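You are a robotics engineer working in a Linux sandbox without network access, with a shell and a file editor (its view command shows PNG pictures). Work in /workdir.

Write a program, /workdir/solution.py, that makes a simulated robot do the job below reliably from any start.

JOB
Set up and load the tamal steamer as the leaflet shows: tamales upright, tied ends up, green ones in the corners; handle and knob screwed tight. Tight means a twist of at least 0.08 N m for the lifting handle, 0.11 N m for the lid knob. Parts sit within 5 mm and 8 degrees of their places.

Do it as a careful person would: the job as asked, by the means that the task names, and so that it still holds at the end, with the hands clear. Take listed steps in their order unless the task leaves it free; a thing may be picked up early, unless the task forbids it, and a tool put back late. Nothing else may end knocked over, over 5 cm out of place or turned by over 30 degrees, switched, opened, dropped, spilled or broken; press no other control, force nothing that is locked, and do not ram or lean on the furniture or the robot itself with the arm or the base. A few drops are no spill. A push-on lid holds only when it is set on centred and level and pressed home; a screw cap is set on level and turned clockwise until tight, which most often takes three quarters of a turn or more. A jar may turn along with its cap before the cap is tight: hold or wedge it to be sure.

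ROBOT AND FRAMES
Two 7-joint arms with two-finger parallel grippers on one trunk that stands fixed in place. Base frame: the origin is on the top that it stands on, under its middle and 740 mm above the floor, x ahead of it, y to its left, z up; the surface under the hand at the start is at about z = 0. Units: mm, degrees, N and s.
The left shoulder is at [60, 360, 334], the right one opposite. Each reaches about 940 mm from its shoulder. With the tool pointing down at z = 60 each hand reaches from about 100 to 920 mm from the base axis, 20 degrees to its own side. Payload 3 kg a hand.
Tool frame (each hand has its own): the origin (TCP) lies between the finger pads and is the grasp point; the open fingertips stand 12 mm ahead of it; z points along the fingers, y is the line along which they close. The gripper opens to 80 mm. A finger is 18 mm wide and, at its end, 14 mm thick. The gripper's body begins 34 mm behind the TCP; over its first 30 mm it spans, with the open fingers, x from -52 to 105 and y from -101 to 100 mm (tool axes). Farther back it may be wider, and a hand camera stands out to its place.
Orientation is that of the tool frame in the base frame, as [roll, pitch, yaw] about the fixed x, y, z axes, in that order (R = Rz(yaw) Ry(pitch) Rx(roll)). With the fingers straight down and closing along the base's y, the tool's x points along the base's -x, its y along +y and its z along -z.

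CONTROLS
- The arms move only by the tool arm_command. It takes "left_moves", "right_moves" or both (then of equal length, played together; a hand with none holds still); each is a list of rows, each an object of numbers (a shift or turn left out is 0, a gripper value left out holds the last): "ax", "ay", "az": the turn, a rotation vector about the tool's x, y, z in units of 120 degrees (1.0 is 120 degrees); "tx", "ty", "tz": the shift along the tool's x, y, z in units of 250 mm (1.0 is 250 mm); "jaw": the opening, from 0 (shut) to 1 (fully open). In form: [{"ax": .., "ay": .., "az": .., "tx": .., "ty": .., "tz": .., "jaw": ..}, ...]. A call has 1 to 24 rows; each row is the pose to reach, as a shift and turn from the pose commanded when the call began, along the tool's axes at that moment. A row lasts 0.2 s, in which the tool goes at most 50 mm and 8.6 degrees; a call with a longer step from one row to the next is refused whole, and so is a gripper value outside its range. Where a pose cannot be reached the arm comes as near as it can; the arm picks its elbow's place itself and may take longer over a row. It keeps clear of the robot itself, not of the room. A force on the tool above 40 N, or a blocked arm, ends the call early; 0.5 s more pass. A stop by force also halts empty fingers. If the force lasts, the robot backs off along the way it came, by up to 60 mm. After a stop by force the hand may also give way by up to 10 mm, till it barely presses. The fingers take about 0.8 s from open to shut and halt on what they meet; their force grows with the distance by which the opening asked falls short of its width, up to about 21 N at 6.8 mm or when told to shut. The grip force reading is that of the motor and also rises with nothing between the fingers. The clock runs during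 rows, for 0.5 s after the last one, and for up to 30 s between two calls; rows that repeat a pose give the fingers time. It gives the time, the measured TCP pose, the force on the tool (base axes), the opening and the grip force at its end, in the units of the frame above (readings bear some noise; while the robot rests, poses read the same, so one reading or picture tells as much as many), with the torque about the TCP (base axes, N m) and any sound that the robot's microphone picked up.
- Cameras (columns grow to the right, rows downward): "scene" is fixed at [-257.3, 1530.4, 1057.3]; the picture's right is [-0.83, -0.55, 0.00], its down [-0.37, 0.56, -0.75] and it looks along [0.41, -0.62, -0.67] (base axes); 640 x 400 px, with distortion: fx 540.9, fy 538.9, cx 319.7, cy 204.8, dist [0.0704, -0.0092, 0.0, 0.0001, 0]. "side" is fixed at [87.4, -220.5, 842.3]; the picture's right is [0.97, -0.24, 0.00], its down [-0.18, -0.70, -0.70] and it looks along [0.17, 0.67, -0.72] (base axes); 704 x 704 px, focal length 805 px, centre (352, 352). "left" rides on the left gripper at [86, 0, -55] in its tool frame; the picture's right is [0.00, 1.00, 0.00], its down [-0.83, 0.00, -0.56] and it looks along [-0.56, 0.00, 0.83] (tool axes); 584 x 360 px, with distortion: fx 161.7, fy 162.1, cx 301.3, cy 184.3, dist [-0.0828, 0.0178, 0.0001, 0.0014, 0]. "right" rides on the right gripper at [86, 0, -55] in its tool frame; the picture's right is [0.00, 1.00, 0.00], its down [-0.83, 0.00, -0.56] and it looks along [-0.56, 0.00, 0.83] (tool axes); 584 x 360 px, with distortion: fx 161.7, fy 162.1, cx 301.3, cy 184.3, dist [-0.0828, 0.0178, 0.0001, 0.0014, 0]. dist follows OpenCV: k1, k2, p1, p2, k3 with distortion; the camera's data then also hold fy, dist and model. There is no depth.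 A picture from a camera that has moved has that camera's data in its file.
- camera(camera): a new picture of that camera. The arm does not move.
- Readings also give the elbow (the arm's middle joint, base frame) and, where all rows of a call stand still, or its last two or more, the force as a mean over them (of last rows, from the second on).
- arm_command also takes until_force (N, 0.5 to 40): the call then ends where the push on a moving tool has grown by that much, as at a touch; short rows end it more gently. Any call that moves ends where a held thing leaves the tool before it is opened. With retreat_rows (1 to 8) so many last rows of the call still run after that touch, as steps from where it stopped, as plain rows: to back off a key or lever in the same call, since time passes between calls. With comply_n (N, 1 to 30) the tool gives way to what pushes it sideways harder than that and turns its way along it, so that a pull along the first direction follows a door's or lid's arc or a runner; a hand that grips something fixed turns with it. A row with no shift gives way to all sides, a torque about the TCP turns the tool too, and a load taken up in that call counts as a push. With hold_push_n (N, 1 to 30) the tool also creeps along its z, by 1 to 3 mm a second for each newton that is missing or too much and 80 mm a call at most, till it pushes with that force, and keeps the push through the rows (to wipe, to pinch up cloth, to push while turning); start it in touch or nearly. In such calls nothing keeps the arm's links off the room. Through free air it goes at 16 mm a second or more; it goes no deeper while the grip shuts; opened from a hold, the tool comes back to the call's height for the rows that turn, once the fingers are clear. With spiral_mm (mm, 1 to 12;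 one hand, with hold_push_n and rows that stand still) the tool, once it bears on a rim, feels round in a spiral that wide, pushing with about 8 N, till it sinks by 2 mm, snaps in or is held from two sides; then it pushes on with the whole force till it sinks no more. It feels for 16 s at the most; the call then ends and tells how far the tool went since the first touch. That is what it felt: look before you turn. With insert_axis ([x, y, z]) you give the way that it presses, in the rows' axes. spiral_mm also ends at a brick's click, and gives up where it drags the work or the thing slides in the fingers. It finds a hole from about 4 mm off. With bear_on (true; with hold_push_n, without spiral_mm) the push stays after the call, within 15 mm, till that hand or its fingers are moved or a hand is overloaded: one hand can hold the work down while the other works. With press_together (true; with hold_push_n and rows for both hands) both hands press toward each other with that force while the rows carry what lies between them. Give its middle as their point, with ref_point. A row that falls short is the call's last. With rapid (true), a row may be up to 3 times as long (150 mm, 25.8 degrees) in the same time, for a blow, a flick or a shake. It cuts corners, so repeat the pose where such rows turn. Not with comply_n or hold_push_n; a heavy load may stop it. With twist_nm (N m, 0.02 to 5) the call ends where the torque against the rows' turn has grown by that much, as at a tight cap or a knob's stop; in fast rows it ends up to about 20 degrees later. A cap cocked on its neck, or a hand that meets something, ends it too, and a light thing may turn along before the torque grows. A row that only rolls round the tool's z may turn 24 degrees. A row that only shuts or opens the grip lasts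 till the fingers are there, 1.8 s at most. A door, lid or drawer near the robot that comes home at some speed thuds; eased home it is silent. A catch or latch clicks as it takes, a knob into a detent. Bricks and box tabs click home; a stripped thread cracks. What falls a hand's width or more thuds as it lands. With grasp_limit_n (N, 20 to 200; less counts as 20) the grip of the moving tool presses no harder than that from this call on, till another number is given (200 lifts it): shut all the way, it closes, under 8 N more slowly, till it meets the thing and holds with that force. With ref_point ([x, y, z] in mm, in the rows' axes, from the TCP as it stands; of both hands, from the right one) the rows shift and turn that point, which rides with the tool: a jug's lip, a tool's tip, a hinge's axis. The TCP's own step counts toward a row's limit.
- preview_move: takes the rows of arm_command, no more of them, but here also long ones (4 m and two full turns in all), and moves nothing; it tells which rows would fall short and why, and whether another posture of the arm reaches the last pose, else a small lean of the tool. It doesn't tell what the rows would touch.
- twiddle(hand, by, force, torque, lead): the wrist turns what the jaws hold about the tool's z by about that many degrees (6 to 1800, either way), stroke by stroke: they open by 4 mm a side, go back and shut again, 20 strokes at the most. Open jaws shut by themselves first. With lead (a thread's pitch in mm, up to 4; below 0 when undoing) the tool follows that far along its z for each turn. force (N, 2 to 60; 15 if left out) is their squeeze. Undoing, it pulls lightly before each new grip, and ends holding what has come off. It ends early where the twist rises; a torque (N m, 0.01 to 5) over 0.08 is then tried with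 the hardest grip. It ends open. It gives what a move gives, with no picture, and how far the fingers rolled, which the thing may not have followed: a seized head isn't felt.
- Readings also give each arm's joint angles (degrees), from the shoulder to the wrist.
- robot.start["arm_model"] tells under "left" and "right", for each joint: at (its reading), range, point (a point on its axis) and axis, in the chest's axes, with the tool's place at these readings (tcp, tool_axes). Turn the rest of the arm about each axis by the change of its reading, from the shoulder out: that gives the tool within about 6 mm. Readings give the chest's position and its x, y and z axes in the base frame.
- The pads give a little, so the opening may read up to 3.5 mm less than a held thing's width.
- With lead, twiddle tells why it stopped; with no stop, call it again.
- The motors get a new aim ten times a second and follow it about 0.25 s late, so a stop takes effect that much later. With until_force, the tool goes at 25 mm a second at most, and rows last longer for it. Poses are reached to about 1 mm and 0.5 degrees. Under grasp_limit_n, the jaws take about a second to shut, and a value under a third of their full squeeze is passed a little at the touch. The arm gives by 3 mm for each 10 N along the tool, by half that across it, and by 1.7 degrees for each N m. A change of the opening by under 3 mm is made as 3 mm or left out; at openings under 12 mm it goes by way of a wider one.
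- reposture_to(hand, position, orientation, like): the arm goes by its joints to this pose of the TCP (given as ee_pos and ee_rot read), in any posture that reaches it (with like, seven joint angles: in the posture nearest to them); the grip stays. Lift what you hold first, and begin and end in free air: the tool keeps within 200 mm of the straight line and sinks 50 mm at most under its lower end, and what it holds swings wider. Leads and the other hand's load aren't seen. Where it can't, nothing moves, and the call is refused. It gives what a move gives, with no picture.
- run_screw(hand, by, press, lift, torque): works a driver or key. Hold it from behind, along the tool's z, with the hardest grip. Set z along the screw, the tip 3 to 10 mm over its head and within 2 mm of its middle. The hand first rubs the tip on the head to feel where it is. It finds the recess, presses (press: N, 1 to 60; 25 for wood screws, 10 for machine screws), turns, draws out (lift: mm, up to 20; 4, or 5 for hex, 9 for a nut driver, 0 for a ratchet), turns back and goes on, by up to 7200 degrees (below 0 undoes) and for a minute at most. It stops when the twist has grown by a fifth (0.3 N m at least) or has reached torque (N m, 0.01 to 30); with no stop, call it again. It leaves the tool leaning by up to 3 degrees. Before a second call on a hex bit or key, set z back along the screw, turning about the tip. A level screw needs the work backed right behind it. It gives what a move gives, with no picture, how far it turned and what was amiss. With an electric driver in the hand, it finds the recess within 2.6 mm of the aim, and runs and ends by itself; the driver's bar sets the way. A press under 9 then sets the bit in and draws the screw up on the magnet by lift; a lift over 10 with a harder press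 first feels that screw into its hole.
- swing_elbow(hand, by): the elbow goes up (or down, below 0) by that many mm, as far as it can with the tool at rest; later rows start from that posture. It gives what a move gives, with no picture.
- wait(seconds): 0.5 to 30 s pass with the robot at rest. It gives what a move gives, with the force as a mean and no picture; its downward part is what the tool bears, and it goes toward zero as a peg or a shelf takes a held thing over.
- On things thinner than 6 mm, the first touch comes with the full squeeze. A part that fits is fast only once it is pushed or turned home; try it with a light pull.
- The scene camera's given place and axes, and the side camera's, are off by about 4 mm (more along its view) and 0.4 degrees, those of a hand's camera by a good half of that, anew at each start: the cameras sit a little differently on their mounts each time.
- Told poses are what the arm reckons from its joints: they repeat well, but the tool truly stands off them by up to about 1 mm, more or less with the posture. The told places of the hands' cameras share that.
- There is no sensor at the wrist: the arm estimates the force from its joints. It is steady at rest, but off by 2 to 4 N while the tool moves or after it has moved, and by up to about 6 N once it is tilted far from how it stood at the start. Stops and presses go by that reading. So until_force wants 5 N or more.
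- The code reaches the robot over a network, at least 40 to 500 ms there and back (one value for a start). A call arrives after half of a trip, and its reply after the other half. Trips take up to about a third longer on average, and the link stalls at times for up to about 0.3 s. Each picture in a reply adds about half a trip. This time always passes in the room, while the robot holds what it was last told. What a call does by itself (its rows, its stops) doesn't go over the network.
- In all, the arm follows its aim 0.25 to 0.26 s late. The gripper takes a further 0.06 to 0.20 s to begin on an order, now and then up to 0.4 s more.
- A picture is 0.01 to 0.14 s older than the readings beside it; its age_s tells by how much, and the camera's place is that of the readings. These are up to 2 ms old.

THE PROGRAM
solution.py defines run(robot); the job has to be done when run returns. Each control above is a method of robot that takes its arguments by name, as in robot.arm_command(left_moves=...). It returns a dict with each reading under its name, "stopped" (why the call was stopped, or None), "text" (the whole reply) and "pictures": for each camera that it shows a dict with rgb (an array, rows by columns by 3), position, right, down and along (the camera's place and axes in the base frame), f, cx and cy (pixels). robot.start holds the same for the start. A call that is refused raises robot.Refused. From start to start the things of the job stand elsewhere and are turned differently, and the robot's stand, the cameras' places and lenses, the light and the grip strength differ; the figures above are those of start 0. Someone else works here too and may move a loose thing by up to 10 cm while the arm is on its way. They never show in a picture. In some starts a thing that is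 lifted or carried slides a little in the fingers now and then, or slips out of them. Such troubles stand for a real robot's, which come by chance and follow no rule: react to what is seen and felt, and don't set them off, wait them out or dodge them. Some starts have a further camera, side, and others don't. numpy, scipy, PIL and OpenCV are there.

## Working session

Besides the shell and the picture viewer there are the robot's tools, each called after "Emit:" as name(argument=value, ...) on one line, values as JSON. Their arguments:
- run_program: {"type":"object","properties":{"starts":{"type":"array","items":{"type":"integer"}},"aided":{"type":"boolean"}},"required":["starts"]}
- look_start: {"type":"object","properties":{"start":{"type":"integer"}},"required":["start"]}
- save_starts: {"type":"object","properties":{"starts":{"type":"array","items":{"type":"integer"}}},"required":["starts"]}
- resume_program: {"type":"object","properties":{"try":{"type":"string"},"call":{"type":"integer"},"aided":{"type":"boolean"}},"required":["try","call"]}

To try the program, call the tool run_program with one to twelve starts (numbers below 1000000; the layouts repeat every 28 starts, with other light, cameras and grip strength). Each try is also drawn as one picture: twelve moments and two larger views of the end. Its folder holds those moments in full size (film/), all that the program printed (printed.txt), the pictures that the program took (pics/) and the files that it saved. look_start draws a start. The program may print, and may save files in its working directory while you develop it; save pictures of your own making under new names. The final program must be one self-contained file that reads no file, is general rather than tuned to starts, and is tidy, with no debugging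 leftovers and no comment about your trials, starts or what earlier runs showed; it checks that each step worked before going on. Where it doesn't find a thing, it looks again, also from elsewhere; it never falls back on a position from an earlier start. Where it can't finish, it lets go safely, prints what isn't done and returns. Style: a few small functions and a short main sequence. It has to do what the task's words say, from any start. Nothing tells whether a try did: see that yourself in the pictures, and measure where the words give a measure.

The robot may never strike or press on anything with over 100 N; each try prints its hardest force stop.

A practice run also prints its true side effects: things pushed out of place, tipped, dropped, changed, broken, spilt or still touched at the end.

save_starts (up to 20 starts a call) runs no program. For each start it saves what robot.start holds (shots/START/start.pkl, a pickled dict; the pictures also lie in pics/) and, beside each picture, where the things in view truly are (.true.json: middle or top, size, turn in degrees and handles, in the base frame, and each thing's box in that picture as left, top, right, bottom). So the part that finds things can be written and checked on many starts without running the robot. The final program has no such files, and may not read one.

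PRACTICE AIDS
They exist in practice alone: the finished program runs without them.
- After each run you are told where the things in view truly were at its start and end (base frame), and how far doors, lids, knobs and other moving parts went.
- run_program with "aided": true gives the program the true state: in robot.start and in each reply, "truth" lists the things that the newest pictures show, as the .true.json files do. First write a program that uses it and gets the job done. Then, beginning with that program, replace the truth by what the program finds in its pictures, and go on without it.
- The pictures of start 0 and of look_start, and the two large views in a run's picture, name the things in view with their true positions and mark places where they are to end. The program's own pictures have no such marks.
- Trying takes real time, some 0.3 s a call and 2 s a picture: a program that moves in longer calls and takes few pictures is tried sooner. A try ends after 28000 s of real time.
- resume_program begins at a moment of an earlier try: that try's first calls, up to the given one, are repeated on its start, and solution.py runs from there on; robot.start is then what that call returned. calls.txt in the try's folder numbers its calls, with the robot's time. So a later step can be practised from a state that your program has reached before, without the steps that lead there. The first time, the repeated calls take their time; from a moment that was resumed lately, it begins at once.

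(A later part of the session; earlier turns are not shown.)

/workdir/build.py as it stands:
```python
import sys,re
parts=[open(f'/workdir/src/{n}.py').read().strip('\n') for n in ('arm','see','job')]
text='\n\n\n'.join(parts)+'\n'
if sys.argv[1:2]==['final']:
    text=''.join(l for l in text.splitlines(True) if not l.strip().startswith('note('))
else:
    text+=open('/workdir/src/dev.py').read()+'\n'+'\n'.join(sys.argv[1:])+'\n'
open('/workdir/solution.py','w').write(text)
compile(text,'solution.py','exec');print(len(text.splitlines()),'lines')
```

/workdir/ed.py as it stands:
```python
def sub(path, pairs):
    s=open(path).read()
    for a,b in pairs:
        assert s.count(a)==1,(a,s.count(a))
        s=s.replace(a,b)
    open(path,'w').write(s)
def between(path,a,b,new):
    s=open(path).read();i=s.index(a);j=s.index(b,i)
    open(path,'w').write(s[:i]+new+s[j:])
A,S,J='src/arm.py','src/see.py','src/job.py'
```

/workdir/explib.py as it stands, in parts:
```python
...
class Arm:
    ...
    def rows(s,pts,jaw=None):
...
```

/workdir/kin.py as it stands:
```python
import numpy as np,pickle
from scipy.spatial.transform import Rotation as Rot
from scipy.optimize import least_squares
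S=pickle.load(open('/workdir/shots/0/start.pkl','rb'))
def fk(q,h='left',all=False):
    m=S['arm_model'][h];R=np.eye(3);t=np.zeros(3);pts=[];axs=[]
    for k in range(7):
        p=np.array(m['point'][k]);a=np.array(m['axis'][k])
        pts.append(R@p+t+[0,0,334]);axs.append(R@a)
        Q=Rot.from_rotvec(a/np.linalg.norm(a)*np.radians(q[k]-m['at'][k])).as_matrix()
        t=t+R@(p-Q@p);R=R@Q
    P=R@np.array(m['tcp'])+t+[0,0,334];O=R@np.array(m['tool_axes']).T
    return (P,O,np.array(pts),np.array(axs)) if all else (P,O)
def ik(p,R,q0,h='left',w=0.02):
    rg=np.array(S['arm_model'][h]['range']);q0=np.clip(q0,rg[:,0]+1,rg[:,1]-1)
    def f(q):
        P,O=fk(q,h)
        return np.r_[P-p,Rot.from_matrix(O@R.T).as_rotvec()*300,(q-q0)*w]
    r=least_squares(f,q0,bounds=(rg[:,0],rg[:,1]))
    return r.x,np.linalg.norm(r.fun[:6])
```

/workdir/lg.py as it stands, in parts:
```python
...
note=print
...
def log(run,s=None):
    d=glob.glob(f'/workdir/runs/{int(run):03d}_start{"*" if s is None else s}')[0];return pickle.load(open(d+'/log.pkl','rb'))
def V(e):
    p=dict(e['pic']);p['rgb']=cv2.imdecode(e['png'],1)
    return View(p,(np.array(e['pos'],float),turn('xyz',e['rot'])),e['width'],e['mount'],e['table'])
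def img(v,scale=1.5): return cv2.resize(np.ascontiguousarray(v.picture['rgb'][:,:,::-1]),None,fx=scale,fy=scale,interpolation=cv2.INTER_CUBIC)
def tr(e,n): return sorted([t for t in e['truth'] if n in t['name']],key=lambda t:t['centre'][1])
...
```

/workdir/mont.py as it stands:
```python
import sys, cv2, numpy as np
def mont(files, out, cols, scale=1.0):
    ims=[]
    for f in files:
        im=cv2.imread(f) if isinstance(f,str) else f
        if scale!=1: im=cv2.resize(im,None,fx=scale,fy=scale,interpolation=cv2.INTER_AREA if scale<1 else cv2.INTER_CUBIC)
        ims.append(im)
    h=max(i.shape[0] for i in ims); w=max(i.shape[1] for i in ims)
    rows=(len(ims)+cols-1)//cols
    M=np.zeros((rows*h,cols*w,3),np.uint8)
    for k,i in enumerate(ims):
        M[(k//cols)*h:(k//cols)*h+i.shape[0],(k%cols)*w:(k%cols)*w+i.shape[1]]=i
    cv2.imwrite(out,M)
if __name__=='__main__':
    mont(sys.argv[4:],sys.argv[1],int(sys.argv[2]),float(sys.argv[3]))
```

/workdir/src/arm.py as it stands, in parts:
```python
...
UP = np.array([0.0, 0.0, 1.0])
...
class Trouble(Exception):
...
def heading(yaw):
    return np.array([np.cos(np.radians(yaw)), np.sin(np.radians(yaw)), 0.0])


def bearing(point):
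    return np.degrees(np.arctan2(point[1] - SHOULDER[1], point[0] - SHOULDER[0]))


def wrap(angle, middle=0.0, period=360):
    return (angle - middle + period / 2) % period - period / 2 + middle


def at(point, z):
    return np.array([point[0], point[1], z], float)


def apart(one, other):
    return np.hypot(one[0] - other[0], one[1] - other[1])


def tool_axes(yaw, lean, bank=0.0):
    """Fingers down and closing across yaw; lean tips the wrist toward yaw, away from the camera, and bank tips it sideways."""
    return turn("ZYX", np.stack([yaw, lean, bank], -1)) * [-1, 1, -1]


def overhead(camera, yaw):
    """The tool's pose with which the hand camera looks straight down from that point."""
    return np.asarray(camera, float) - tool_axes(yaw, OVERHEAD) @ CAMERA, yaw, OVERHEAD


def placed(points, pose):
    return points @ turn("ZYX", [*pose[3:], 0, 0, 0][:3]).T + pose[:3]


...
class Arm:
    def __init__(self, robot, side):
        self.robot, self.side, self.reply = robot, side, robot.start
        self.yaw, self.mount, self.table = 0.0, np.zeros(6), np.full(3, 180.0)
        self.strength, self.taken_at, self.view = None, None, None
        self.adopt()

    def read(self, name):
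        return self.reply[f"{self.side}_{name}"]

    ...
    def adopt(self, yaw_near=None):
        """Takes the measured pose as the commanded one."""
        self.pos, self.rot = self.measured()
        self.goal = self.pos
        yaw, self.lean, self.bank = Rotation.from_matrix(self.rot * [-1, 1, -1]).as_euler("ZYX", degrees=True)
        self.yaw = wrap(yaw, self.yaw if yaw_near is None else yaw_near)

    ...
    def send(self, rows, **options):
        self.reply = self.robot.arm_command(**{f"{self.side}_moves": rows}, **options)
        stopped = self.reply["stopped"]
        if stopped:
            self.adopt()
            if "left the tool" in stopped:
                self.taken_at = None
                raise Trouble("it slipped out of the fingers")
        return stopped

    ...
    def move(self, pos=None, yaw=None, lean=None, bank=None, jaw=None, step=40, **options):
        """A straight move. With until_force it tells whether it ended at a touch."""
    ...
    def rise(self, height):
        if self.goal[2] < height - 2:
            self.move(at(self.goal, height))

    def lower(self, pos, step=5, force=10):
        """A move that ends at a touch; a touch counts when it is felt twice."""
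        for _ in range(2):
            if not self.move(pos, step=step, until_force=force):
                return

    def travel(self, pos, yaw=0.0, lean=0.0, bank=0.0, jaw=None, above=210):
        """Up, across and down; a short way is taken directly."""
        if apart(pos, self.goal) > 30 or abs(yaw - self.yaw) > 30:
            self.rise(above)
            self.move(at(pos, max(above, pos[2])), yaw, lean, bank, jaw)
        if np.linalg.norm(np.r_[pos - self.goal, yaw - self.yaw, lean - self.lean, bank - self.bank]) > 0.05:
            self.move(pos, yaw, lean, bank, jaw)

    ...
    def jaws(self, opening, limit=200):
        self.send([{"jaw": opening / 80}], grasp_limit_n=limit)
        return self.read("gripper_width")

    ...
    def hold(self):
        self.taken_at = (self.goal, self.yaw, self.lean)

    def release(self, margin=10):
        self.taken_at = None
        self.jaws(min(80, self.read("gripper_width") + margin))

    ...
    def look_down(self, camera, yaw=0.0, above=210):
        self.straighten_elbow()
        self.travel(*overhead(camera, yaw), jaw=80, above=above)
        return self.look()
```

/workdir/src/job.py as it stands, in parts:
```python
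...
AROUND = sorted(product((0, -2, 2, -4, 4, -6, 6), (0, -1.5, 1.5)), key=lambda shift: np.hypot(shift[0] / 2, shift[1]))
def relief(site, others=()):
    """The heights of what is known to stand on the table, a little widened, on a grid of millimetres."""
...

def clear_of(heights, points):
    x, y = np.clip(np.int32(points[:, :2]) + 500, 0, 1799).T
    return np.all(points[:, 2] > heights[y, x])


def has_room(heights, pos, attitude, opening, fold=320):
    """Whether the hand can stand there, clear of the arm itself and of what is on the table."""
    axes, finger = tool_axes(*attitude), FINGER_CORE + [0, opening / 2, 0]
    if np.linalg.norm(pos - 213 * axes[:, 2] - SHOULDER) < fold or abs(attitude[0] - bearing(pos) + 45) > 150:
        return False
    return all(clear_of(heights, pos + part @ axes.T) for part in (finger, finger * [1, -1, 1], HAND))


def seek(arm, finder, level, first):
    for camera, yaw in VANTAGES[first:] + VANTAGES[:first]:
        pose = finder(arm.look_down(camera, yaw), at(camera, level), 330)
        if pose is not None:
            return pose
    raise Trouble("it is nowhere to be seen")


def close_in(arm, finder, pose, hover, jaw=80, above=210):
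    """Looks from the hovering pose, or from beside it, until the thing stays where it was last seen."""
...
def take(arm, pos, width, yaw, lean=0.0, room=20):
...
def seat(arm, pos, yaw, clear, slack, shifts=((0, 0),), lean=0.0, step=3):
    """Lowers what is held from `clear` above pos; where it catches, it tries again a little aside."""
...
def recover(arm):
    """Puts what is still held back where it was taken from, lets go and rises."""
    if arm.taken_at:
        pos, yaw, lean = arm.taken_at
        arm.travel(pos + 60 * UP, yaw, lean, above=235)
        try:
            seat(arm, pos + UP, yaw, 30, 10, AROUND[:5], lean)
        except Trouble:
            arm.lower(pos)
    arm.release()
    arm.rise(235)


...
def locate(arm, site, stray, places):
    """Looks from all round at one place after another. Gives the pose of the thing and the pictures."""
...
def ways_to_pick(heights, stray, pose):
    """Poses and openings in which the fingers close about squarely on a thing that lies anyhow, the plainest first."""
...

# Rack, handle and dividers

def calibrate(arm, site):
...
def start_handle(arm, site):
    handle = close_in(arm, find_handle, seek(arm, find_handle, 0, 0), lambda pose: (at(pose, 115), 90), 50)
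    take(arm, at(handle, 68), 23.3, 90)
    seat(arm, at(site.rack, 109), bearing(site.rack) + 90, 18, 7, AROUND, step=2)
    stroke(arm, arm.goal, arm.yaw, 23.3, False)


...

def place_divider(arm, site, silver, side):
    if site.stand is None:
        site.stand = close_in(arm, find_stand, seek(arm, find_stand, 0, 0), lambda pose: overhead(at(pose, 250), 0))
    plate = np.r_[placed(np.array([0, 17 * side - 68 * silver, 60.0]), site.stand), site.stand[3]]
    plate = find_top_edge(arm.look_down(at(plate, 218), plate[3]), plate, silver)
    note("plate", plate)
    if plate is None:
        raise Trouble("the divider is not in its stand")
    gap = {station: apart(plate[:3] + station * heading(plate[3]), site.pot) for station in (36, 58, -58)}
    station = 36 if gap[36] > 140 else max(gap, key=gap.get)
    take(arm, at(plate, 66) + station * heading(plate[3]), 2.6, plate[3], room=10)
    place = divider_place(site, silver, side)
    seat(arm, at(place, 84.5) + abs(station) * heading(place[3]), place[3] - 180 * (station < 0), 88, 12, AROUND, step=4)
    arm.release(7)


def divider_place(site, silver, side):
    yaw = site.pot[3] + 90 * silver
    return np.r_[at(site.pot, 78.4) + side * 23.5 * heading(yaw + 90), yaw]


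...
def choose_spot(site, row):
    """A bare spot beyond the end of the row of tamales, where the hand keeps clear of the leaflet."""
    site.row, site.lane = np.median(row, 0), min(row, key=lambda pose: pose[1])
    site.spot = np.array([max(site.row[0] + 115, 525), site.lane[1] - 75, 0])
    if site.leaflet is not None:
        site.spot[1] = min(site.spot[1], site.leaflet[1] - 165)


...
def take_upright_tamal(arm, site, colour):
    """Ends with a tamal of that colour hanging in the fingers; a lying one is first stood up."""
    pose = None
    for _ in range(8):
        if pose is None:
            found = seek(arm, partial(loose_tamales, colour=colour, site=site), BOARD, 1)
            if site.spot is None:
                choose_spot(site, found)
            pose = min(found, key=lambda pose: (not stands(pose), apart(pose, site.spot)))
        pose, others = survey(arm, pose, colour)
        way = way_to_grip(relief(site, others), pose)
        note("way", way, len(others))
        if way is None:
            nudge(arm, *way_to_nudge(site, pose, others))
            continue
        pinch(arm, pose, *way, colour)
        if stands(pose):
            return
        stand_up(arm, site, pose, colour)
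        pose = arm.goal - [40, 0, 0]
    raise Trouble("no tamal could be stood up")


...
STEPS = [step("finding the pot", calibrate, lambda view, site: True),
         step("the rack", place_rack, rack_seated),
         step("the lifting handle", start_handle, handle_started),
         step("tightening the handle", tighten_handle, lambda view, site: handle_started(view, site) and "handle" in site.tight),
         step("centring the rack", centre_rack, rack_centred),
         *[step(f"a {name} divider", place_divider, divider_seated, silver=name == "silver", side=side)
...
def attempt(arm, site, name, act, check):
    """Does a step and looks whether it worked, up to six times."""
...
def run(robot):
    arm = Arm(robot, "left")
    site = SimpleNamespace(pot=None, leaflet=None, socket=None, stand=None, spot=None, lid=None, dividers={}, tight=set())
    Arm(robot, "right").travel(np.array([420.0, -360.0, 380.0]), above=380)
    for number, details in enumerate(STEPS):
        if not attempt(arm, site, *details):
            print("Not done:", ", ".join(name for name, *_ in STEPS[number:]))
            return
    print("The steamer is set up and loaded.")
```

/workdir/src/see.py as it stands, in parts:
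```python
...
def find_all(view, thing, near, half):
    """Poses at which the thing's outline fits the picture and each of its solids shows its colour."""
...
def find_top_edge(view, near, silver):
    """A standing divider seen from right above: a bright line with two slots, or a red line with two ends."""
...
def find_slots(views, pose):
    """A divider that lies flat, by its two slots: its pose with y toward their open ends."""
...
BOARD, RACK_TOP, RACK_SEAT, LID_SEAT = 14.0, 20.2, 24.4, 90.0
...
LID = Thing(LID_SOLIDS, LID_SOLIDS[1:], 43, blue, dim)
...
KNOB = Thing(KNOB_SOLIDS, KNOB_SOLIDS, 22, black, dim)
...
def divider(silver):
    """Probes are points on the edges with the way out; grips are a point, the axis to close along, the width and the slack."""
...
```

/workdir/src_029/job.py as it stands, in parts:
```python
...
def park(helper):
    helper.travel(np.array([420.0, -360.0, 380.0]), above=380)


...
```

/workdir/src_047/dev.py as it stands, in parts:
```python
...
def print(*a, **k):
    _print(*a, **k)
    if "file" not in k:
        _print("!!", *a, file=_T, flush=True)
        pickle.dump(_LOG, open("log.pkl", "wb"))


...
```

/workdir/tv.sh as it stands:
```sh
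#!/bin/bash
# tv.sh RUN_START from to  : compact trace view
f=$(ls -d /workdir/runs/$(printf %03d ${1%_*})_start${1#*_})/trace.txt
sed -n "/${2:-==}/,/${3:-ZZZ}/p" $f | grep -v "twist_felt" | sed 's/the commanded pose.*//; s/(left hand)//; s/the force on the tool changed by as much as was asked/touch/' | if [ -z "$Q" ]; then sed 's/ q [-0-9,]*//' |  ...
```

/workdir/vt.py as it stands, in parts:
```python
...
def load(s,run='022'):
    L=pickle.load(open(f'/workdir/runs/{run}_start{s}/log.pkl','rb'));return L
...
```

View /workdir/v/a.png

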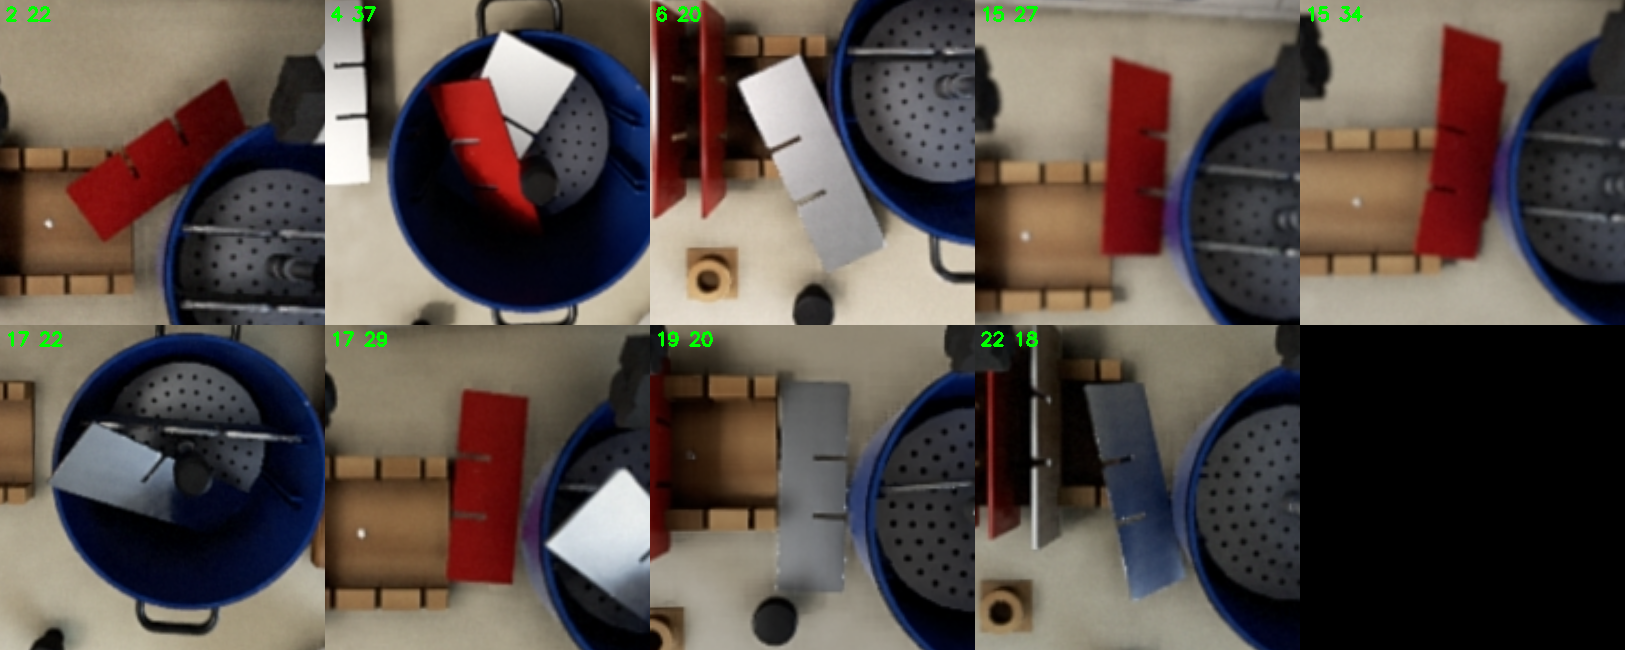

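```bash
cd /workdir && cat > p4.py <<'E'
from ed import *
sub(A,[('''                self.taken_at = None
                raise Trouble("it slipped''','''                self.taken_at, self.let_go = None, self.goal
                raise Trouble("it slipped'''),
('''        self.strength, self.taken_at, self.view = None, None, None''','''        self.strength, self.taken_at, self.let_go, self.view = None, None, None, None'''),
('''        self.taken_at = None
        self.jaws(min''','''        self.taken_at, self.let_go = None, self.goal if self.taken_at else self.let_go
        self.jaws(min'''),
])
sub(J,[('''# Rack, handle and dividers
''','''def way_to_drag(heights, stray, pose):
    """Where the shut fingertips press on it, and the least obstructed shift after which it can be picked up."""
    body = placed(stray.body, pose)
    shifts = [length * heading(pose[3] + angle) for length in (50, 85) for angle in range(0, 360, 30)]
    shifts.sort(key=lambda shift: sum(buried(heights, body + share * shift + 8 * UP).mean() for share in (0.3, 0.6, 1)))
    attitudes = list(product((0, 15, 30, 45), bearing(pose) + np.arange(-190, 100, 15)))
    for shift in sorted(shifts[:6], key=lambda shift: not any(ways_to_pick(heights, stray, pose + np.r_[shift, 0, 0, 0]))):
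        for (lean, yaw), point in product(attitudes, product((0, 25, -25, 50, -50), (0, 15, -15), [0])):
            pos = placed(np.array(point), pose) + 13 * UP
            if all(has_room(heights, pos + share * shift, (yaw, lean), 0) for share in (0, 0.3, 0.6, 1)):
                return pos, shift, yaw, lean
    raise Trouble("the hand has no room where it lies")


def drag(arm, pos, shift, yaw, lean):
    arm.travel(pos + 25 * UP, yaw, lean, jaw=0)
    arm.lower(pos - 15 * UP, step=3, force=6)
    arm.move(arm.goal - 1.5 * UP)
    arm.move(arm.goal + shift, step=5, until_force=18)
    arm.rise(150)


def way_to_lay(heights, spot, held):
    """The pose of the tool in which the held points lie as flat as may be on that spot."""
    attitudes = sorted(product([-135], range(-20, 46, 5), range(-30, 31, 10)), key=lambda way: np.ptp(held @ tool_axes(*way)[2]))
    for attitude in attitudes:
        points = held @ tool_axes(*attitude).T
        pos = at(spot - points.mean(0), 2 - points[:, 2].min())
        if has_room(heights, pos + 8 * UP, attitude, 80):
            return pos, attitude
    raise Trouble("there is no room to lay it down")


def lay_aside(arm, heights, body, spot, pos, attitude, opening):
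    """Picks a thing up that way and lays it on the spot."""
    axes = tool_axes(*attitude)
    place, posture = way_to_lay(heights, spot, (body - pos) @ axes)
    arm.travel(pos - 45 * axes[:, 2], *attitude, jaw=opening)
    arm.lower(pos + 2 * axes[:, 2], step=3, force=6)
    if arm.jaws(0) > 1:
        arm.taken_at = (place, *posture)
        arm.move(at(arm.goal, pos[2] + 60), step=6)
        arm.travel(place + 30 * UP, *posture, above=290)
        arm.lower(place - 10 * UP, step=3, force=6)
    arm.release(22)
    arm.move(arm.goal - 30 * arm.rot[:, 2])
    arm.rise(150)


def bare_spot(arm, site):
    if site.spot is None:
        choose_spot(site, seek(arm, partial(loose_tamales, colour=green, site=site), BOARD, 1))
    return site.spot + [55, 0, 0]


def retrieve(arm, site, stray, ready):
    """Brings a thing that fell to the bare spot, until it lies there ready. Gives its pose and pictures of it."""
    spot = bare_spot(arm, site)
    places = [place for place in (arm.let_go, site.pot, site.stand, spot) if place is not None]
    for _ in range(7):
        pose, views = locate(arm, site, stray, places)
        if apart(pose, spot) < 80 and ready(pose):
            return pose, views
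        heights = relief(site, [(thing.solids, other) for thing in (LID, KNOB) for other in find_all(views[-1], thing, at(pose, 0), 220)])
        way = next(ways_to_pick(heights, stray, pose), None)
        note("pick", *(way or ()))
        if way is None:
            drag(arm, *way_to_drag(heights, stray, pose))
        else:
            lay_aside(arm, heights, placed(stray.body, pose), spot, *way)
        places.insert(0, arm.goal if way is None or apart(arm.goal, spot) > 150 else spot)
    raise Trouble("it could not be picked up")


def park(helper):
    helper.travel(np.array([420.0, -360.0, 380.0]), above=300)


def hand_over(arm, site, silver):
    """The right hand takes a fallen divider by its long edges and holds it upright, for the left to take by its top."""
    pose, views = retrieve(arm, site, divider(silver), lambda pose: pose[2] < 8 and abs(wrap(pose[3], 83, 180) - 83) > 25)
    pose, helper, meeting = find_slots(views, pose), site.helper, np.array([500.0, 100.0, 270.0])
    yaw = wrap(pose[3] + 180 * (not silver), 83)
    note("slots", pose)
    arm.travel(at(site.pot, 390), above=390)
    try:
        helper.travel(at(pose, 30) - 40 * heading(yaw), yaw, jaw=74, above=270)
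        helper.lower(at(helper.goal, 8), step=2, force=6)
        if abs(helper.jaws(0) - 53) > 3:
            raise Trouble("the grip missed")
        helper.hold()
        helper.travel(meeting, 0, 0, 90, above=270)
        arm.move(meeting + [76, 10, 120])
        take(arm, meeting + [76, 10, 32.5], 2.6, 0, room=12)
        helper.release(14)
        helper.move(meeting - [0, 80, 0])
    finally:
        if helper.taken_at:
            arm.jaws(30)
            arm.travel(at(site.pot, 390), above=390)
        recover(helper)
        park(helper)


# Rack, handle and dividers
'''),
('''def clear_of(heights, points):
    x, y = np.clip(np.int32(points[:, :2]) + 500, 0, 1799).T
    return np.all(points[:, 2] > heights[y, x])
''','''def buried(heights, points):
    x, y = np.clip(np.int32(points[:, :2]) + 500, 0, 1799).T
    return points[:, 2] < heights[y, x]
'''),
("return all(clear_of(heights, pos + part @ axes.T) for part","return not any(buried(heights, pos + part @ axes.T).any() for part"),
('''        pos, yaw, lean = arm.taken_at
        arm.travel(pos + 60 * UP, yaw, lean, above=235)
        try:
            seat(arm, pos + UP, yaw, 30, 10, AROUND[:5], lean)
        except Trouble:
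            arm.lower(pos)
''','''        pos, yaw, lean, *_ = arm.taken_at
        arm.travel(pos + 60 * UP, yaw, lean, above=235)
        try:
            seat(arm, pos + UP, yaw, 30, 10, AROUND[:5], lean)
        except Trouble:
            arm.lower(pos)
'''),
("""    take(arm, at(handle, 68), 23.3, 90)
""","""    site.socket = handle
    take(arm, at(handle, 68), 23.3, 90)
"""),
])
between(J,"def place_divider","def divider_place",'''def take_divider(arm, site, silver, side):
    """Takes it by its top edge, from the stand or from where it fell. Gives how far from its middle it is held."""
    if site.stand is None:
        site.stand = close_in(arm, find_stand, seek(arm, find_stand, 0, 0), lambda pose: overhead(at(pose, 250), 0))
        site.dividers = {key: upright(divider_slot(site, *key)) for key in product((True, False), (-1, 1))}
    site.dividers.pop((silver, side), None)
    slot = divider_slot(site, silver, side)
    edge = find_top_edge(arm.look_down(at(slot, 218), slot[3]), slot, silver)
    note("plate", edge)
    if edge is None:
        hand_over(arm, site, silver)
        arm.taken_at = (at(slot, 66) + 36 * heading(slot[3]), slot[3], 0)
        return 36
    gap = {station: apart(edge[:3] + station * heading(edge[3]), site.pot) for station in (36, 58, -58)}
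    station = 36 if gap[36] > 140 else max(gap, key=gap.get)
    take(arm, at(edge, 66) + station * heading(edge[3]), 2.6, edge[3], room=10)
    return station


def place_divider(arm, site, silver, side):
    station, place = take_divider(arm, site, silver, side), divider_place(site, silver, side)
    seat(arm, at(place, 84.5) + abs(station) * heading(place[3]), place[3] - 180 * (station < 0), 88, 12, AROUND, step=4)
    arm.release(7)
    site.dividers[silver, side] = upright(place)


def upright(edge):
    return np.r_[edge - [0, 0, 27, 0], 0, 90]


def divider_slot(site, silver, side):
    return np.r_[placed(np.array([0, 17 * side - 68 * silver, 60.0]), site.stand), site.stand[3]]


''')
sub(J,[('''    site = SimpleNamespace(pot=None, leaflet=None, socket=None, stand=None, spot=None, lid=None, dividers={}, tight=set())
    Arm(robot, "right").travel(np.array([420.0, -360.0, 380.0]), above=380)
''','''    site = SimpleNamespace(helper=Arm(robot, "right"), pot=None, leaflet=None, socket=None, stand=None, spot=None, lid=None,
                           dividers={}, tight=set())
    park(site.helper)
'''),
('''    helper.travel(np.array([420.0, -360.0, 380.0]), above=300)''','''    helper.travel(np.array([420.0, -360.0, 380.0]), above=380)'''),
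('''            if site.spot is None:
                choose_spot(site, found)
''','''            if site.spot is None:
                choose_spot(site, found)
'''),
])
E
python3 p4.py; cat > exp/e16.py <<'E'
def new_site(robot):
    site = SimpleNamespace(helper=Arm(robot, "right"), pot=None, leaflet=None, socket=None, stand=None, spot=None, lid=None, dividers={}, tight=set())
    park(site.helper); return site
def drop_once(rng, low=200, hi=0.9):
    plain, f = Arm.send, rng.uniform(0, hi)
    def send(self, rows, **o):
        if self.taken_at and self.goal[2] > low:
            Arm.send = plain
            rows[int(f * len(rows))]["jaw"] = min(1, (self.read("gripper_width") + 12) / 80)
            plain(self, rows, **o); self.adopt(); self.taken_at = None; self.let_go = self.goal
            raise Trouble("let go on purpose")
        return plain(self, rows, **o)
    Arm.send = send
def _run(robot):
    arm = Arm(robot, "left"); site = new_site(robot)
    rng = np.random.default_rng(int(abs(robot.start["pictures"]["scene"]["position"][0]) * 100))
    for d in STEPS[:3]:
        attempt(arm, site, *d)
    drops = [(0, 2), (1, 2), (2, 3), (1, 3)][rng.integers(4)]
    for k, d in enumerate(STEPS[5:9]):
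        if k in drops: drop_once(rng)
        if not attempt(arm, site, *d): print("FAILED", k); break
        if k == drops[1]: break
E
cat > d8.py <<'E'
from lg import *
import time
from kin import ik
for s,k,n,site,pose,sc in pickle.load(open('strays.pkl','rb')):
    H=relief(site);t0=time.time();w=next(ways_to_pick(H,divider(n<2),pose),None)
    if w is not None:
        p,a=way_to_lay(H,np.array([580,100,0]),(placed(divider(n<2).body,pose)-w[0])@tool_axes(*w[1]));print(s,k,'lay',p.round(),a);continue
    try: p,sh,y,l=way_to_drag(H,divider(n<2),pose);print(s,k,pose.round(0),((p-pose[:3])).round(),sh.round(),round(y),l,round(time.time()-t0,1))
    except Trouble: print(s,k,'NONE',round(time.time()-t0,1))
E
python3 d8.py
```

```text
0 22 lay [536.  51.  14.] (-135, 10, 0)
0 29 lay [580. 100.  12.] (-135, 5, 0)
2 22 [388. 659.  17. -55.   4.  26.] [-18.  48.  23.] [ 77. -35.   0.] -118 0 6.4
2 29 [388. 659.  16. -54.   4.  25.] [-18.  48.  23.] [ 77. -35.   0.] -118 0 6.0
4 18 lay [537.  39.   9.] (-135, 25, 0)
4 37 [287. 564.  58.  20. -16. -23.] [48.  3. 32.] [ 17. -47.   0.] -148 0 5.7
6 20 [298. 692.  24.  25.  -2.   0.] [-23. -10.  12.] [-85.   8.   0.] 104 30 1.4
6 29 lay [603. 124.   2.] (-135, 0, 0)
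9 47 lay [505.  95.  40.] (-135, 25, 30)
9 54 lay [613. 137.   2.] (-135, 0, 0)
13 22 lay [551.  81.  39.] (-135, 0, 30)
13 29 lay [532.  52.  12.] (-135, 30, 0)
15 27 lay [534.  50.  32.] (-135, 0, -20)
15 34 [ 371.  666.   17. -189.   -1.  -24.] [27.  9. 19.] [47. 18.  0.] 34 30 3.8
17 22 [315. 551.  63.  58. -32.  -9.] [23. 36. 39.] [ 42. -27.   0.] -153 0 4.1
17 29 [377. 652.   5.  -5.   1.   6.] [51. 10. 14.] [50. -4.  0.] 18 30 2.0
19 20 NONE 2.3
19 29 lay [556.  79.  10.] (-135, 25, 0)
22 18 [296. 668.  17.  12.   0.  32.] [46. 23. 21.] [-48.  15.   0.] -107 0 4.7
22 27 lay [577.  33.  20.] (-135, 45, -20)
```

```bash
cd /workdir && python3 - <<'E'
from ed import *
sub(J,[("attitudes = list(product((0, 15, 30, 45), bearing(pose) + np.arange(-190, 100, 15)))","attitudes = list(product((0, 15, 30, 45), wrap(pose[3] + np.arange(0, 360, 15), bearing(pose) - 45)))"),
("product((0, 25, -25, 50, -50), (0, 15, -15), [0])","product((0, 25, -25, 50, -50), (0, 8, -8, 16, -16), [0])")])
E
python3 d8.py | grep -v lay; python3 build.py "$(cat exp/e16.py)"
```

```text
2 22 [388. 659.  17. -55.   4.  26.] [-17.  49.  24.] [ 77. -35.   0.] -115 0 6.4
2 29 [388. 659.  16. -54.   4.  25.] [-17.  49.  23.] [ 77. -35.   0.] -114 0 6.0
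4 37 [287. 564.  58.  20. -16. -23.] [47.  9. 30.] [ 17. -47.   0.] 20 0 5.9
6 20 [298. 692.  24.  25.  -2.   0.] [-26.  -3.  12.] [-85.   8.   0.] 100 30 1.4
15 34 [ 371.  666.   17. -189.   -1.  -24.] [27. 10. 19.] [47. 18.  0.] 36 30 3.8
17 22 [315. 551.  63.  58. -32.  -9.] [23. 36. 39.] [ 42. -27.   0.] 58 0 4.2
17 29 [377. 652.   5.  -5.   1.   6.] [51. 11. 14.] [50. -4.  0.] 10 30 2.2
19 20 NONE 2.8
22 18 [296. 668.  17.  12.   0.  32.] [46. 24. 21.] [-48.  15.   0.] -123 0 4.6
1399 lines
```

Emit:
run_program(starts=[0,19], aided=true)

```text
start 0: the program ran to its end; ended at 481 s after 273 calls; force stops 0; side effects: none; picture: runs/050_start0/film.png
truly, at the start (base frame, mm): tamal steamer pot middle [358.0, 552.0, 49.0], turned -101.0 degrees; steaming rack middle [178.0, 944.0, 25.0], turned -111.0 degrees; silver divider middle [340.0, 734.0, 33.0], turned 0.0 degrees; red divider middle [340.0, 802.0, 33.0], turned 0.0 degrees; silver divider middle [340.0, 700.0, 33.0], turned 0.0 degrees; red divider middle [340.0, 768.0, 33.0], turned 0.0 degrees; banana-leaf tamal middle [378.0, 365.0, 28.0], turned -93.0 degrees; banana-leaf tamal middle [379.0, 300.0, 28.0], turned -88.0 degrees; banana-leaf tamal middle [380.0, 227.0, 28.0], turned -91.0 degrees; banana-leaf tamal middle [380.0, 161.0, 28.0], turned -86.0 degrees; corn-husk tamal middle [243.0, 369.0, 28.0], turned -87.0 degrees; corn-husk tamal middle [244.0, 295.0, 28.0], turned -92.0 degrees; corn-husk tamal middle [245.0, 228.0, 28.0], turned -89.0 degrees; corn-husk tamal middle [245.0, 153.0, 28.0], turned -94.0 degrees; domed steamer lid middle [491.0, 951.0, 34.0], turned -107.0 degrees; lifting handle middle [195.0, 780.0, 39.0], turned -90.0 degrees
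truly, at the end (base frame, mm): tamal steamer pot middle [358.0, 552.0, 49.0], turned -101.0 degrees; steaming rack middle [357.0, 552.0, 29.0], turned -108.0 degrees; silver divider middle [336.0, 557.0, 51.0], turned 79.0 degrees; red divider middle [340.0, 802.0, 33.0], turned 0.0 degrees; silver divider middle [381.0, 547.0, 51.0], turned 79.0 degrees; red divider middle [600.0, 64.0, 2.0], turned -47.0 degrees; banana-leaf tamal middle [378.0, 365.0, 28.0], turned -93.0 degrees; banana-leaf tamal middle [379.0, 300.0, 28.0], turned -88.0 degrees; banana-leaf tamal middle [380.0, 227.0, 28.0], turned -91.0 degrees; banana-leaf tamal middle [380.0, 161.0, 28.0], turned -86.0 degrees; corn-husk tamal middle [243.0, 369.0, 28.0], turned -87.0 degrees; corn-husk tamal middle [244.0, 295.0, 28.0], turned -92.0 degrees; corn-husk tamal middle [245.0, 228.0, 28.0], turned -89.0 degrees; corn-husk tamal middle [245.0, 153.0, 28.0], turned -94.0 degrees; domed steamer lid middle [491.0, 951.0, 34.0], turned -107.0 degrees; lifting handle middle [357.0, 552.0, 84.0], turned 78.0 degrees
Trouble with the rack: it slipped out of the fingers.
Trouble with a red divider: let go on purpose.
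Trouble with a red divider: it slipped out of the fingers.
Trouble with a red divider: the hand met something on its way.
Trouble with a red divider: the hand met something on its way.
Trouble with a red divider: the hand met something on its way.
Trouble with a red divider: the hand met something on its way.
FAILED 2

start 19: the program ran to its end; ended at 570 s after 375 calls; force stops 1, the hardest at 40 N; side effects: none; picture: runs/050_start19/film.png
truly, at the start (base frame, mm): tamal steamer pot middle [298.0, 583.0, 49.0], turned -85.0 degrees; steaming rack middle [265.0, 979.0, 25.0], turned -94.0 degrees; silver divider middle [340.0, 784.0, 33.0], turned 0.0 degrees; red divider middle [340.0, 852.0, 33.0], turned 0.0 degrees; silver divider middle [340.0, 750.0, 33.0], turned 0.0 degrees; red divider middle [340.0, 818.0, 33.0], turned 0.0 degrees; banana-leaf tamal middle [400.0, 381.0, 28.0], turned -97.0 degrees; banana-leaf tamal middle [396.0, 315.0, 28.0], turned -92.0 degrees; banana-leaf tamal middle [391.0, 243.0, 28.0], turned -95.0 degrees; banana-leaf tamal middle [387.0, 177.0, 28.0], turned -90.0 degrees; corn-husk tamal middle [265.0, 395.0, 28.0], turned -91.0 degrees; corn-husk tamal middle [261.0, 320.0, 28.0], turned -96.0 degrees; corn-husk tamal middle [257.0, 253.0, 28.0], turned -93.0 degrees; corn-husk tamal middle [252.0, 179.0, 28.0], turned -98.0 degrees; domed steamer lid middle [478.0, 1006.0, 34.0], turned -101.0 degrees; lifting handle middle [195.0, 830.0, 39.0], turned -90.0 degrees
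truly, at the end (base frame, mm): tamal steamer pot middle [299.0, 581.0, 49.0], turned -85.0 degrees; steaming rack middle [299.0, 581.0, 29.0], turned -95.0 degrees; silver divider middle [577.0, 103.0, 2.0], turned -126.0 degrees; red divider middle [340.0, 852.0, 33.0], turned 0.0 degrees; silver divider middle [322.0, 583.0, 51.0], turned 95.0 degrees; red divider middle [340.0, 818.0, 33.0], turned 0.0 degrees; banana-leaf tamal middle [400.0, 381.0, 28.0], turned -97.0 degrees; banana-leaf tamal middle [396.0, 315.0, 28.0], turned -92.0 degrees; banana-leaf tamal middle [391.0, 243.0, 28.0], turned -95.0 degrees; banana-leaf tamal middle [387.0, 177.0, 28.0], turned -90.0 degrees; corn-husk tamal middle [265.0, 395.0, 28.0], turned -91.0 degrees; corn-husk tamal middle [261.0, 320.0, 28.0], turned -96.0 degrees; corn-husk tamal middle [257.0, 253.0, 28.0], turned -93.0 degrees; corn-husk tamal middle [252.0, 179.0, 28.0], turned -98.0 degrees; domed steamer lid middle [478.0, 1006.0, 34.0], turned -101.0 degrees; lifting handle middle [299.0, 581.0, 84.0], turned 88.0 degrees
Trouble with a silver divider: let go on purpose.
Trouble with a silver divider: the hand met something on its way.
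Trouble with a silver divider: the hand met something on its way.
Trouble with a silver divider: the hand met something on its way.
Trouble with a silver divider: the hand met something on its way.
Trouble with a silver divider: the hand met something on its way.
FAILED 1
```

```bash
cd /workdir && Q=1 ./tv.sh 50_19 "let go on" "met something on" | grep -v "look_down\|  look" | cut -c1-200 | head -50; echo; Q=1 ./tv.sh 50_0 "let go on" "met something on" | grep -v "look_down\|  look" | cut -c1-200 | grep -B3 -A1 "#\|!!" | head -50
```

```text
!! Trouble with a silver divider: let go on purpose.
182 l jaws<release n1 270.9,617.7,209.6 y95 l0 F 0.4,-0.2,0.3 T 0.0 w 24.2 0.0 q -57,-27,7,166,5,41,40
182 l recover n1 271.6,617.8,235.7 y95 l-0 F 1.0,-0.7,0.1 T -0.06 w 24.2 0.0 q -57,-31,7,164,5,46,40
   # pot [297.97, 583.19, 0.0, 4.71]
   # ridge [0.14, 0.0]
   # plate None
   # stray [223.63, 618.16, 55.65, 71.35, 15.87, 13.9] 0.18 7
   # stray [382.7, 492.99, 68.64, 56.21, -51.9, -2.09] 0.19 7
   # stray [306.95, 707.06, 39.75, 23.2, -5.5, -60.31] 0.19 7
!! Trouble with a silver divider: the hand met something on its way.

!! Trouble with a red divider: let go on purpose.
238 l jaws<release n1 388.3,522.3,209.6 y-11 l0 F 1.5,1.3,-0.6 T -0.07 w 24.1 0.1 q -76,-32,54,158,35,47,-64
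239 l recover n1 388.0,522.1,235.5 y-11 l-0 F 0.0,2.9,0.3 T -0.08 w 24.1 0.0 q -75,-35,51,157,34,52,-63
   # pot [358.29, 552.3, 0.0, -11.15]
   # ridge [0.0, 0.0]
   # plate None
   # stray [352.23, 707.84, 21.76, 171.68, -1.49, -19.49] 0.39 7
   # pick
285 l travel<drag n2 429.0,522.4,210.4 y0 l34 F 1.0,2.1,-0.2 T 0.07 w 79.9 0.1 q -31,4,12,130,-11,78,-13
--
297 l drag<retrieve n1 404.1,715.5,37.3 y-143 l-0 F -2.4,2.0,5.2 T -0.24 w 0.0 14.8 q -40,26,-5,136,6,18,-194
301 l drag<retrieve n17 488.0,703.2,35.6 y-143 l-0 F 1.2,-0.3,1.9 T -0.1 w 0.0 15.1 q -34,31,-4,126,4,24,-185
303 l drag<retrieve n3 487.4,703.3,149.8 y-143 l-0 F 1.1,0.1,1.2 T -0.04 w 0.0 15.3 q -34,16,-4,128,2,37,-183
   # stray [388.37, 708.0, 24.3, -15.07, 0.98, -2.03] 0.57 6
   # pick
327 l travel<drag n2 528.9,703.8,210.3 y0 l34 F 1.8,0.5,0.3 T -0.18 w 79.9 0.1 q -19,32,-14,92,-10,86,-30
--
340 l drag<retrieve n1 435.2,687.8,28.9 y-150 l0 F 0.5,1.3,6.2 T -0.13 w 0.0 16.8 q -38,27,-2,136,3,17,-193
343 l drag<retrieve n11 483.3,674.6,27.0 y-150 l-0 F 1.4,-1.1,0.2 T 0.14 w 0.0 16.9 q -34,30,-2,130,2,20,-188
344 l drag<retrieve n4 482.5,674.9,149.5 y-150 l-0 F 1.0,0.0,-0.2 T -0.11 w 0.0 16.8 q -35,13,-2,132,0,35,-187
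   # stray [408.19, 702.32, 21.13, 163.66, -14.39, 1.61] 0.7 6
   # pick [348.05, 737.42, 41.96] [-102.49, 0.0, 36.0] 25
365 l travel<lay_aside n2 524.1,674.9,209.6 y-0 l34 F -0.3,1.7,2.1 T -0.12 w 79.9 0.1 q -6,30,-26,97,-5,85,-31
--
382 l travel<lay_aside n5 349.6,736.6,290.8 y-102 l-0 F 0.1,0.2,-0.3 T -0.21 w 2.4 20.9 q 13,-43,-74,146,-12,36,-153
386 l travel<lay_aside n16 551.3,146.2,290.1 y-135 l-0 F 1.4,0.0,0.8 T -0.1 w 2.4 21.3 q 68,-11,-45,144,14,16,-126
388 l travel<lay_aside n6 550.6,146.8,87.0 y-135 l-0 F -0.1,0.5,1.7 T -0.09 w 0.0 14.4 q 68,29,-39,132,107,23,-200 stopped in row 6 : the held thing left the tool; 
!! Trouble with a red divider: it slipped out of the fingers.
389 l jaws<release n1 550.5,146.8,87.1 y-135 l-0 F -0.2,0.4,1.7 T -0.09 w 9.9 0.1 q 68,29,-39,132,106,23,-200
391 l recover n4 550.4,147.1,235.3 y-135 l-0 F 2.1,0.3,1.1 T -0.39 w 9.9 0.0 q 76,-1,-50,144,45,12,-151
   # pot [358.28, 552.16, 0.0, -11.13]
   # ridge [0.0, 0.0]
   # plate None
!! Trouble with a red divider: the hand met something on its way.
```

```bash
cd /workdir && grep -m2 -B5 "met something on" runs/050_start19/trace.txt | cut -c1-260; grep -m1 -B5 "met something on" runs/050_start0/trace.txt | cut -c1-260; grep -A14 "# pick$" runs/050_start0/trace.txt | head -14 | cut -c1-150; python3 - <<'E'
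from lg import *
L=log(50,19)
ks=[k for k,e in enumerate(L) if e['step'].startswith('a silver')]
for k in ks[4:34:3]: print(k,L[k]['pos'],[(t['centre'],t['tilt'],t['yaw']) for t in tr(L[k],'silver')])
mont([img(V(L[k]),1) for k in (ks[6],ks[9],ks[13],ks[26])],'v/a.png',2)
E
```

```text
254 l travel<look_down n1 381.4,834.9,156.5 y0 l34 F -0.7,-1.5,0.0 T -0.14 w 80.0 0.0 q -52,30,4,102,-28,74,-34
   look 43
   # stray [306.95, 707.06, 39.75, 23.2, -5.5, -60.31] 0.19 7
259 l travel<look_down n1 381.2,835.0,180.1 y0 l34 F 1.0,-1.0,0.5 T -0.12 w 80.0 0.0 q -52,28,4,102,-27,76,-35
263 l travel<look_down n21 590.0,383.4,184.6 y1 l34 F -0.7,-1.3,0.0 T -0.09 w 80.0 0.0 q -23,30,24,100,-11,87,6 the left wrist leant on something, up to 48 N hardest press of base, trunk or arm so far: 47 N stopped in row 15 (left hand): the arm was blocked (h
!! Trouble with a silver divider: the hand met something on its way.
--
334 l travel<look_down n1 381.3,834.5,156.1 y-0 l34 F -0.9,-2.0,1.2 T -0.15 w 80.0 0.0 q -52,30,4,103,-28,74,-34 hardest press of base, trunk or arm so far: 47 N
   look 66
   # stray [381.1, 660.74, 95.99, 110.47, -27.01, -61.11] 0.19 7
339 l travel<look_down n1 381.4,834.4,179.4 y-0 l34 F -0.7,-1.5,-0.4 T -0.12 w 80.0 0.1 q -52,28,4,102,-27,76,-35 hardest press of base, trunk or arm so far: 47 N
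343 l travel<look_down n21 577.0,389.6,185.7 y0 l34 F 0.0,-1.9,0.8 T -0.06 w 80.0 0.0 q -23,28,23,103,-10,86,5 the left wrist leant on something, up to 44 N hardest press of base, trunk or arm so far: 47 N stopped in row 15 (left hand): the arm was blocked (ha
!! Trouble with a silver divider: the hand met something on its way.
414 l travel<look_down n3 380.8,768.8,125.4 y-0 l34 F 0.2,0.7,1.8 T -0.09 w 79.9 0.1 q -33,27,-12,114,-20,66,-33
   look 48
   # plate None
415 l travel<look_down n2 381.1,768.7,180.3 y-0 l34 F 1.9,0.5,2.0 T -0.19 w 79.9 0.1 q -32,21,-12,114,-20,72,-34
420 l travel<look_down n18 575.1,348.8,187.4 y1 l35 F 2.6,1.4,-0.4 T -0.14 w 79.9 0.0 q -5,26,7,103,-2,86,3 the left wrist leant on something, up to 140 N hardest press of base, trunk or arm so far: 136 N stopped in row 14 (left hand): the arm was blocked (han
!! Trouble with a red divider: the hand met something on its way.
   # pick
285 l travel<drag n2 429.0,522.4,210.4 y0 l34 F 1.0,2.1,-0.2 T 0.07 w 79.9 0.1 q -31,4,12,130,-11,78,-13
290 l travel<drag n20 403.8,716.0,210.5 y-143 l-0 F 0.1,0.1,1.1 T -0.14 w 0.0 14.9 q -31,1,-15,137,0,42,-190
292 l travel<drag n4 403.7,715.8,64.3 y-143 l-0 F 1.7,1.5,1.0 T 0.01 w 0.0 15.2 q -37,21,-8,138,8,22,-195
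295 l lower<drag n14 403.8,715.4,37.4 y-143 l-0 F -1.7,3.1,1.1 T 0.0 w 0.0 15.0 q -40,26,-5,137,6,18,-194 stopped in row 11 (left hand): the force on 
296 l lower<drag n5 404.1,715.5,37.3 y-143 l-0 F -1.4,3.2,1.6 T -0.25 w 0.0 14.9 q -40,26,-5,136,6,18,-193 stopped in row 3 (left hand): the force on 
297 l drag<retrieve n1 404.1,715.5,37.3 y-143 l-0 F -2.4,2.0,5.2 T -0.24 w 0.0 14.8 q -40,26,-5,136,6,18,-194
301 l drag<retrieve n17 488.0,703.2,35.6 y-143 l-0 F 1.2,-0.3,1.9 T -0.1 w 0.0 15.1 q -34,31,-4,126,4,24,-185
303 l drag<retrieve n3 487.4,703.3,149.8 y-143 l-0 F 1.1,0.1,1.2 T -0.04 w 0.0 15.3 q -34,16,-4,128,2,37,-183
304 l travel<look_down n1 487.5,703.2,179.5 y-143 l-0 F 0.2,1.8,0.3 T -0.21 w 0.0 15.4 q -34,12,-4,127,1,41,-183
308 l travel<look_down n20 578.3,790.1,187.2 y-0 l34 F 3.0,1.0,1.0 T -0.09 w 79.9 0.0 q -18,55,-29,60,3,96,-41
   look 35
310 l travel<look_down n3 478.2,789.7,186.2 y0 l34 F 1.3,1.1,1.5 T -0.03 w 79.9 0.0 q -11,39,-35,92,-2,80,-44
   look 36
19 [381.5, 784.2, 124.0] [([321.0, 585.0, 51.0], 0, 95.0), ([340.0, 784.0, 33.0], 0, 0.0)]
22 [520.7, 259.8, 265.6] [([321.0, 585.0, 51.0], 0, 95.0), ([312.0, 702.0, 38.0], 14, 26.0)]
25 [280.8, 703.6, 186.4] [([321.0, 585.0, 51.0], 0, 95.0), ([312.0, 702.0, 38.0], 14, 26.0)]
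28 [362.2, 531.2, 186.3] [([321.0, 585.0, 51.0], 0, 95.0), ([312.0, 702.0, 38.0], 14, 26.0)]
31 [388.9, 669.8, 186.2] [([321.0, 585.0, 51.0], 0, 95.0), ([312.0, 702.0, 38.0], 14, 26.0)]
34 [287.7, 496.6, 185.6] [([321.0, 585.0, 51.0], 0, 95.0), ([312.0, 702.0, 38.0], 14, 26.0)]
37 [481.3, 835.2, 186.9] [([321.0, 585.0, 51.0], 0, 95.0), ([312.0, 702.0, 38.0], 14, 26.0)]
40 [281.5, 834.7, 185.7] [([321.0, 585.0, 51.0], 0, 95.0), ([312.0, 702.0, 38.0], 14, 26.0)]
43 [381.4, 834.9, 156.5] [([321.0, 585.0, 51.0], 0, 95.0), ([312.0, 702.0, 38.0], 14, 26.0)]
46 [412.4, 617.2, 186.4] [([321.0, 585.0, 51.0], 0, 95.0), ([312.0, 702.0, 38.0], 14, 26.0)]
```

View /workdir/v/a.png

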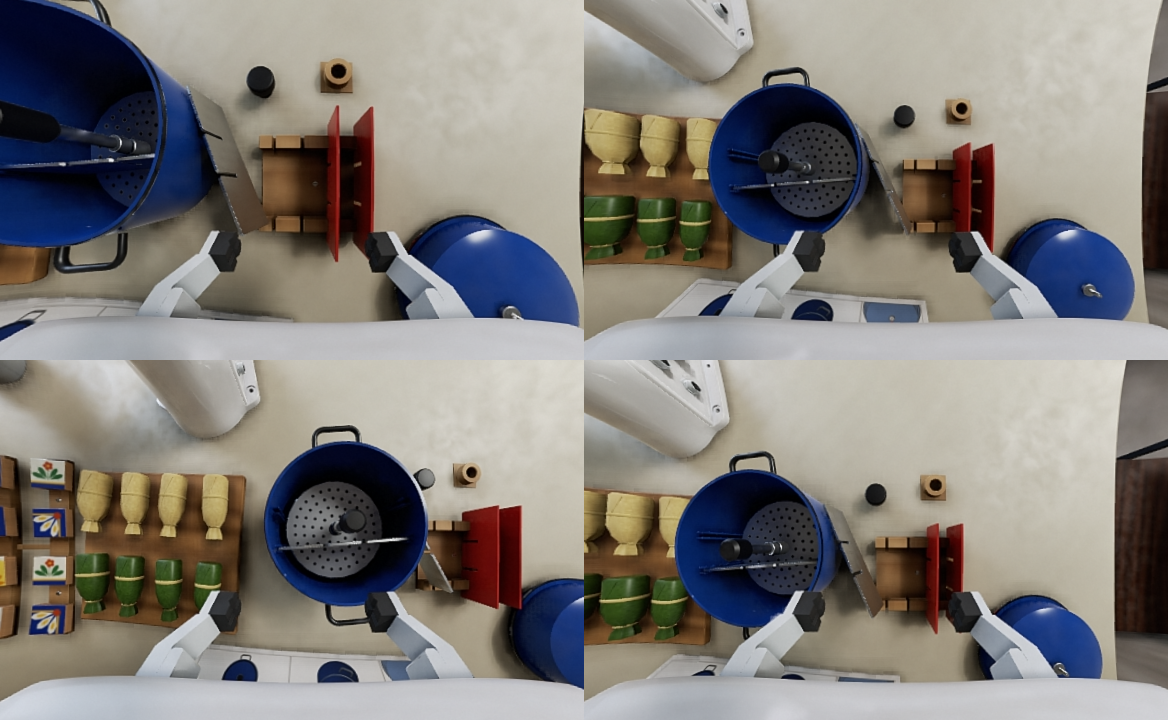

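```bash
cd /workdir && ls runs/050_start0/film | head -20; python3 - <<'E'
import cv2,glob
from mont import mont
f=sorted(glob.glob('runs/050_start0/film/*'))
ims=[cv2.imread(x) for x in (f[-3],f[-2],'start0/pics/000_side.png')]
print([i.shape for i in ims])
mont([cv2.resize(i,None,fx=520/i.shape[0],fy=520/i.shape[0]) for i in (ims[0],ims[2])],'v/a.png',2)
E
```

```text
00_0s.png
01_26s.png
02_52s.png
03_75s.png
04_98s.png
05_124s.png
06_157s.png
07_200s.png
08_252s.png
09_318s.png
10_400s.png
11_481s.png
[(400, 640, 3), (400, 640, 3), (704, 704, 3)]
```

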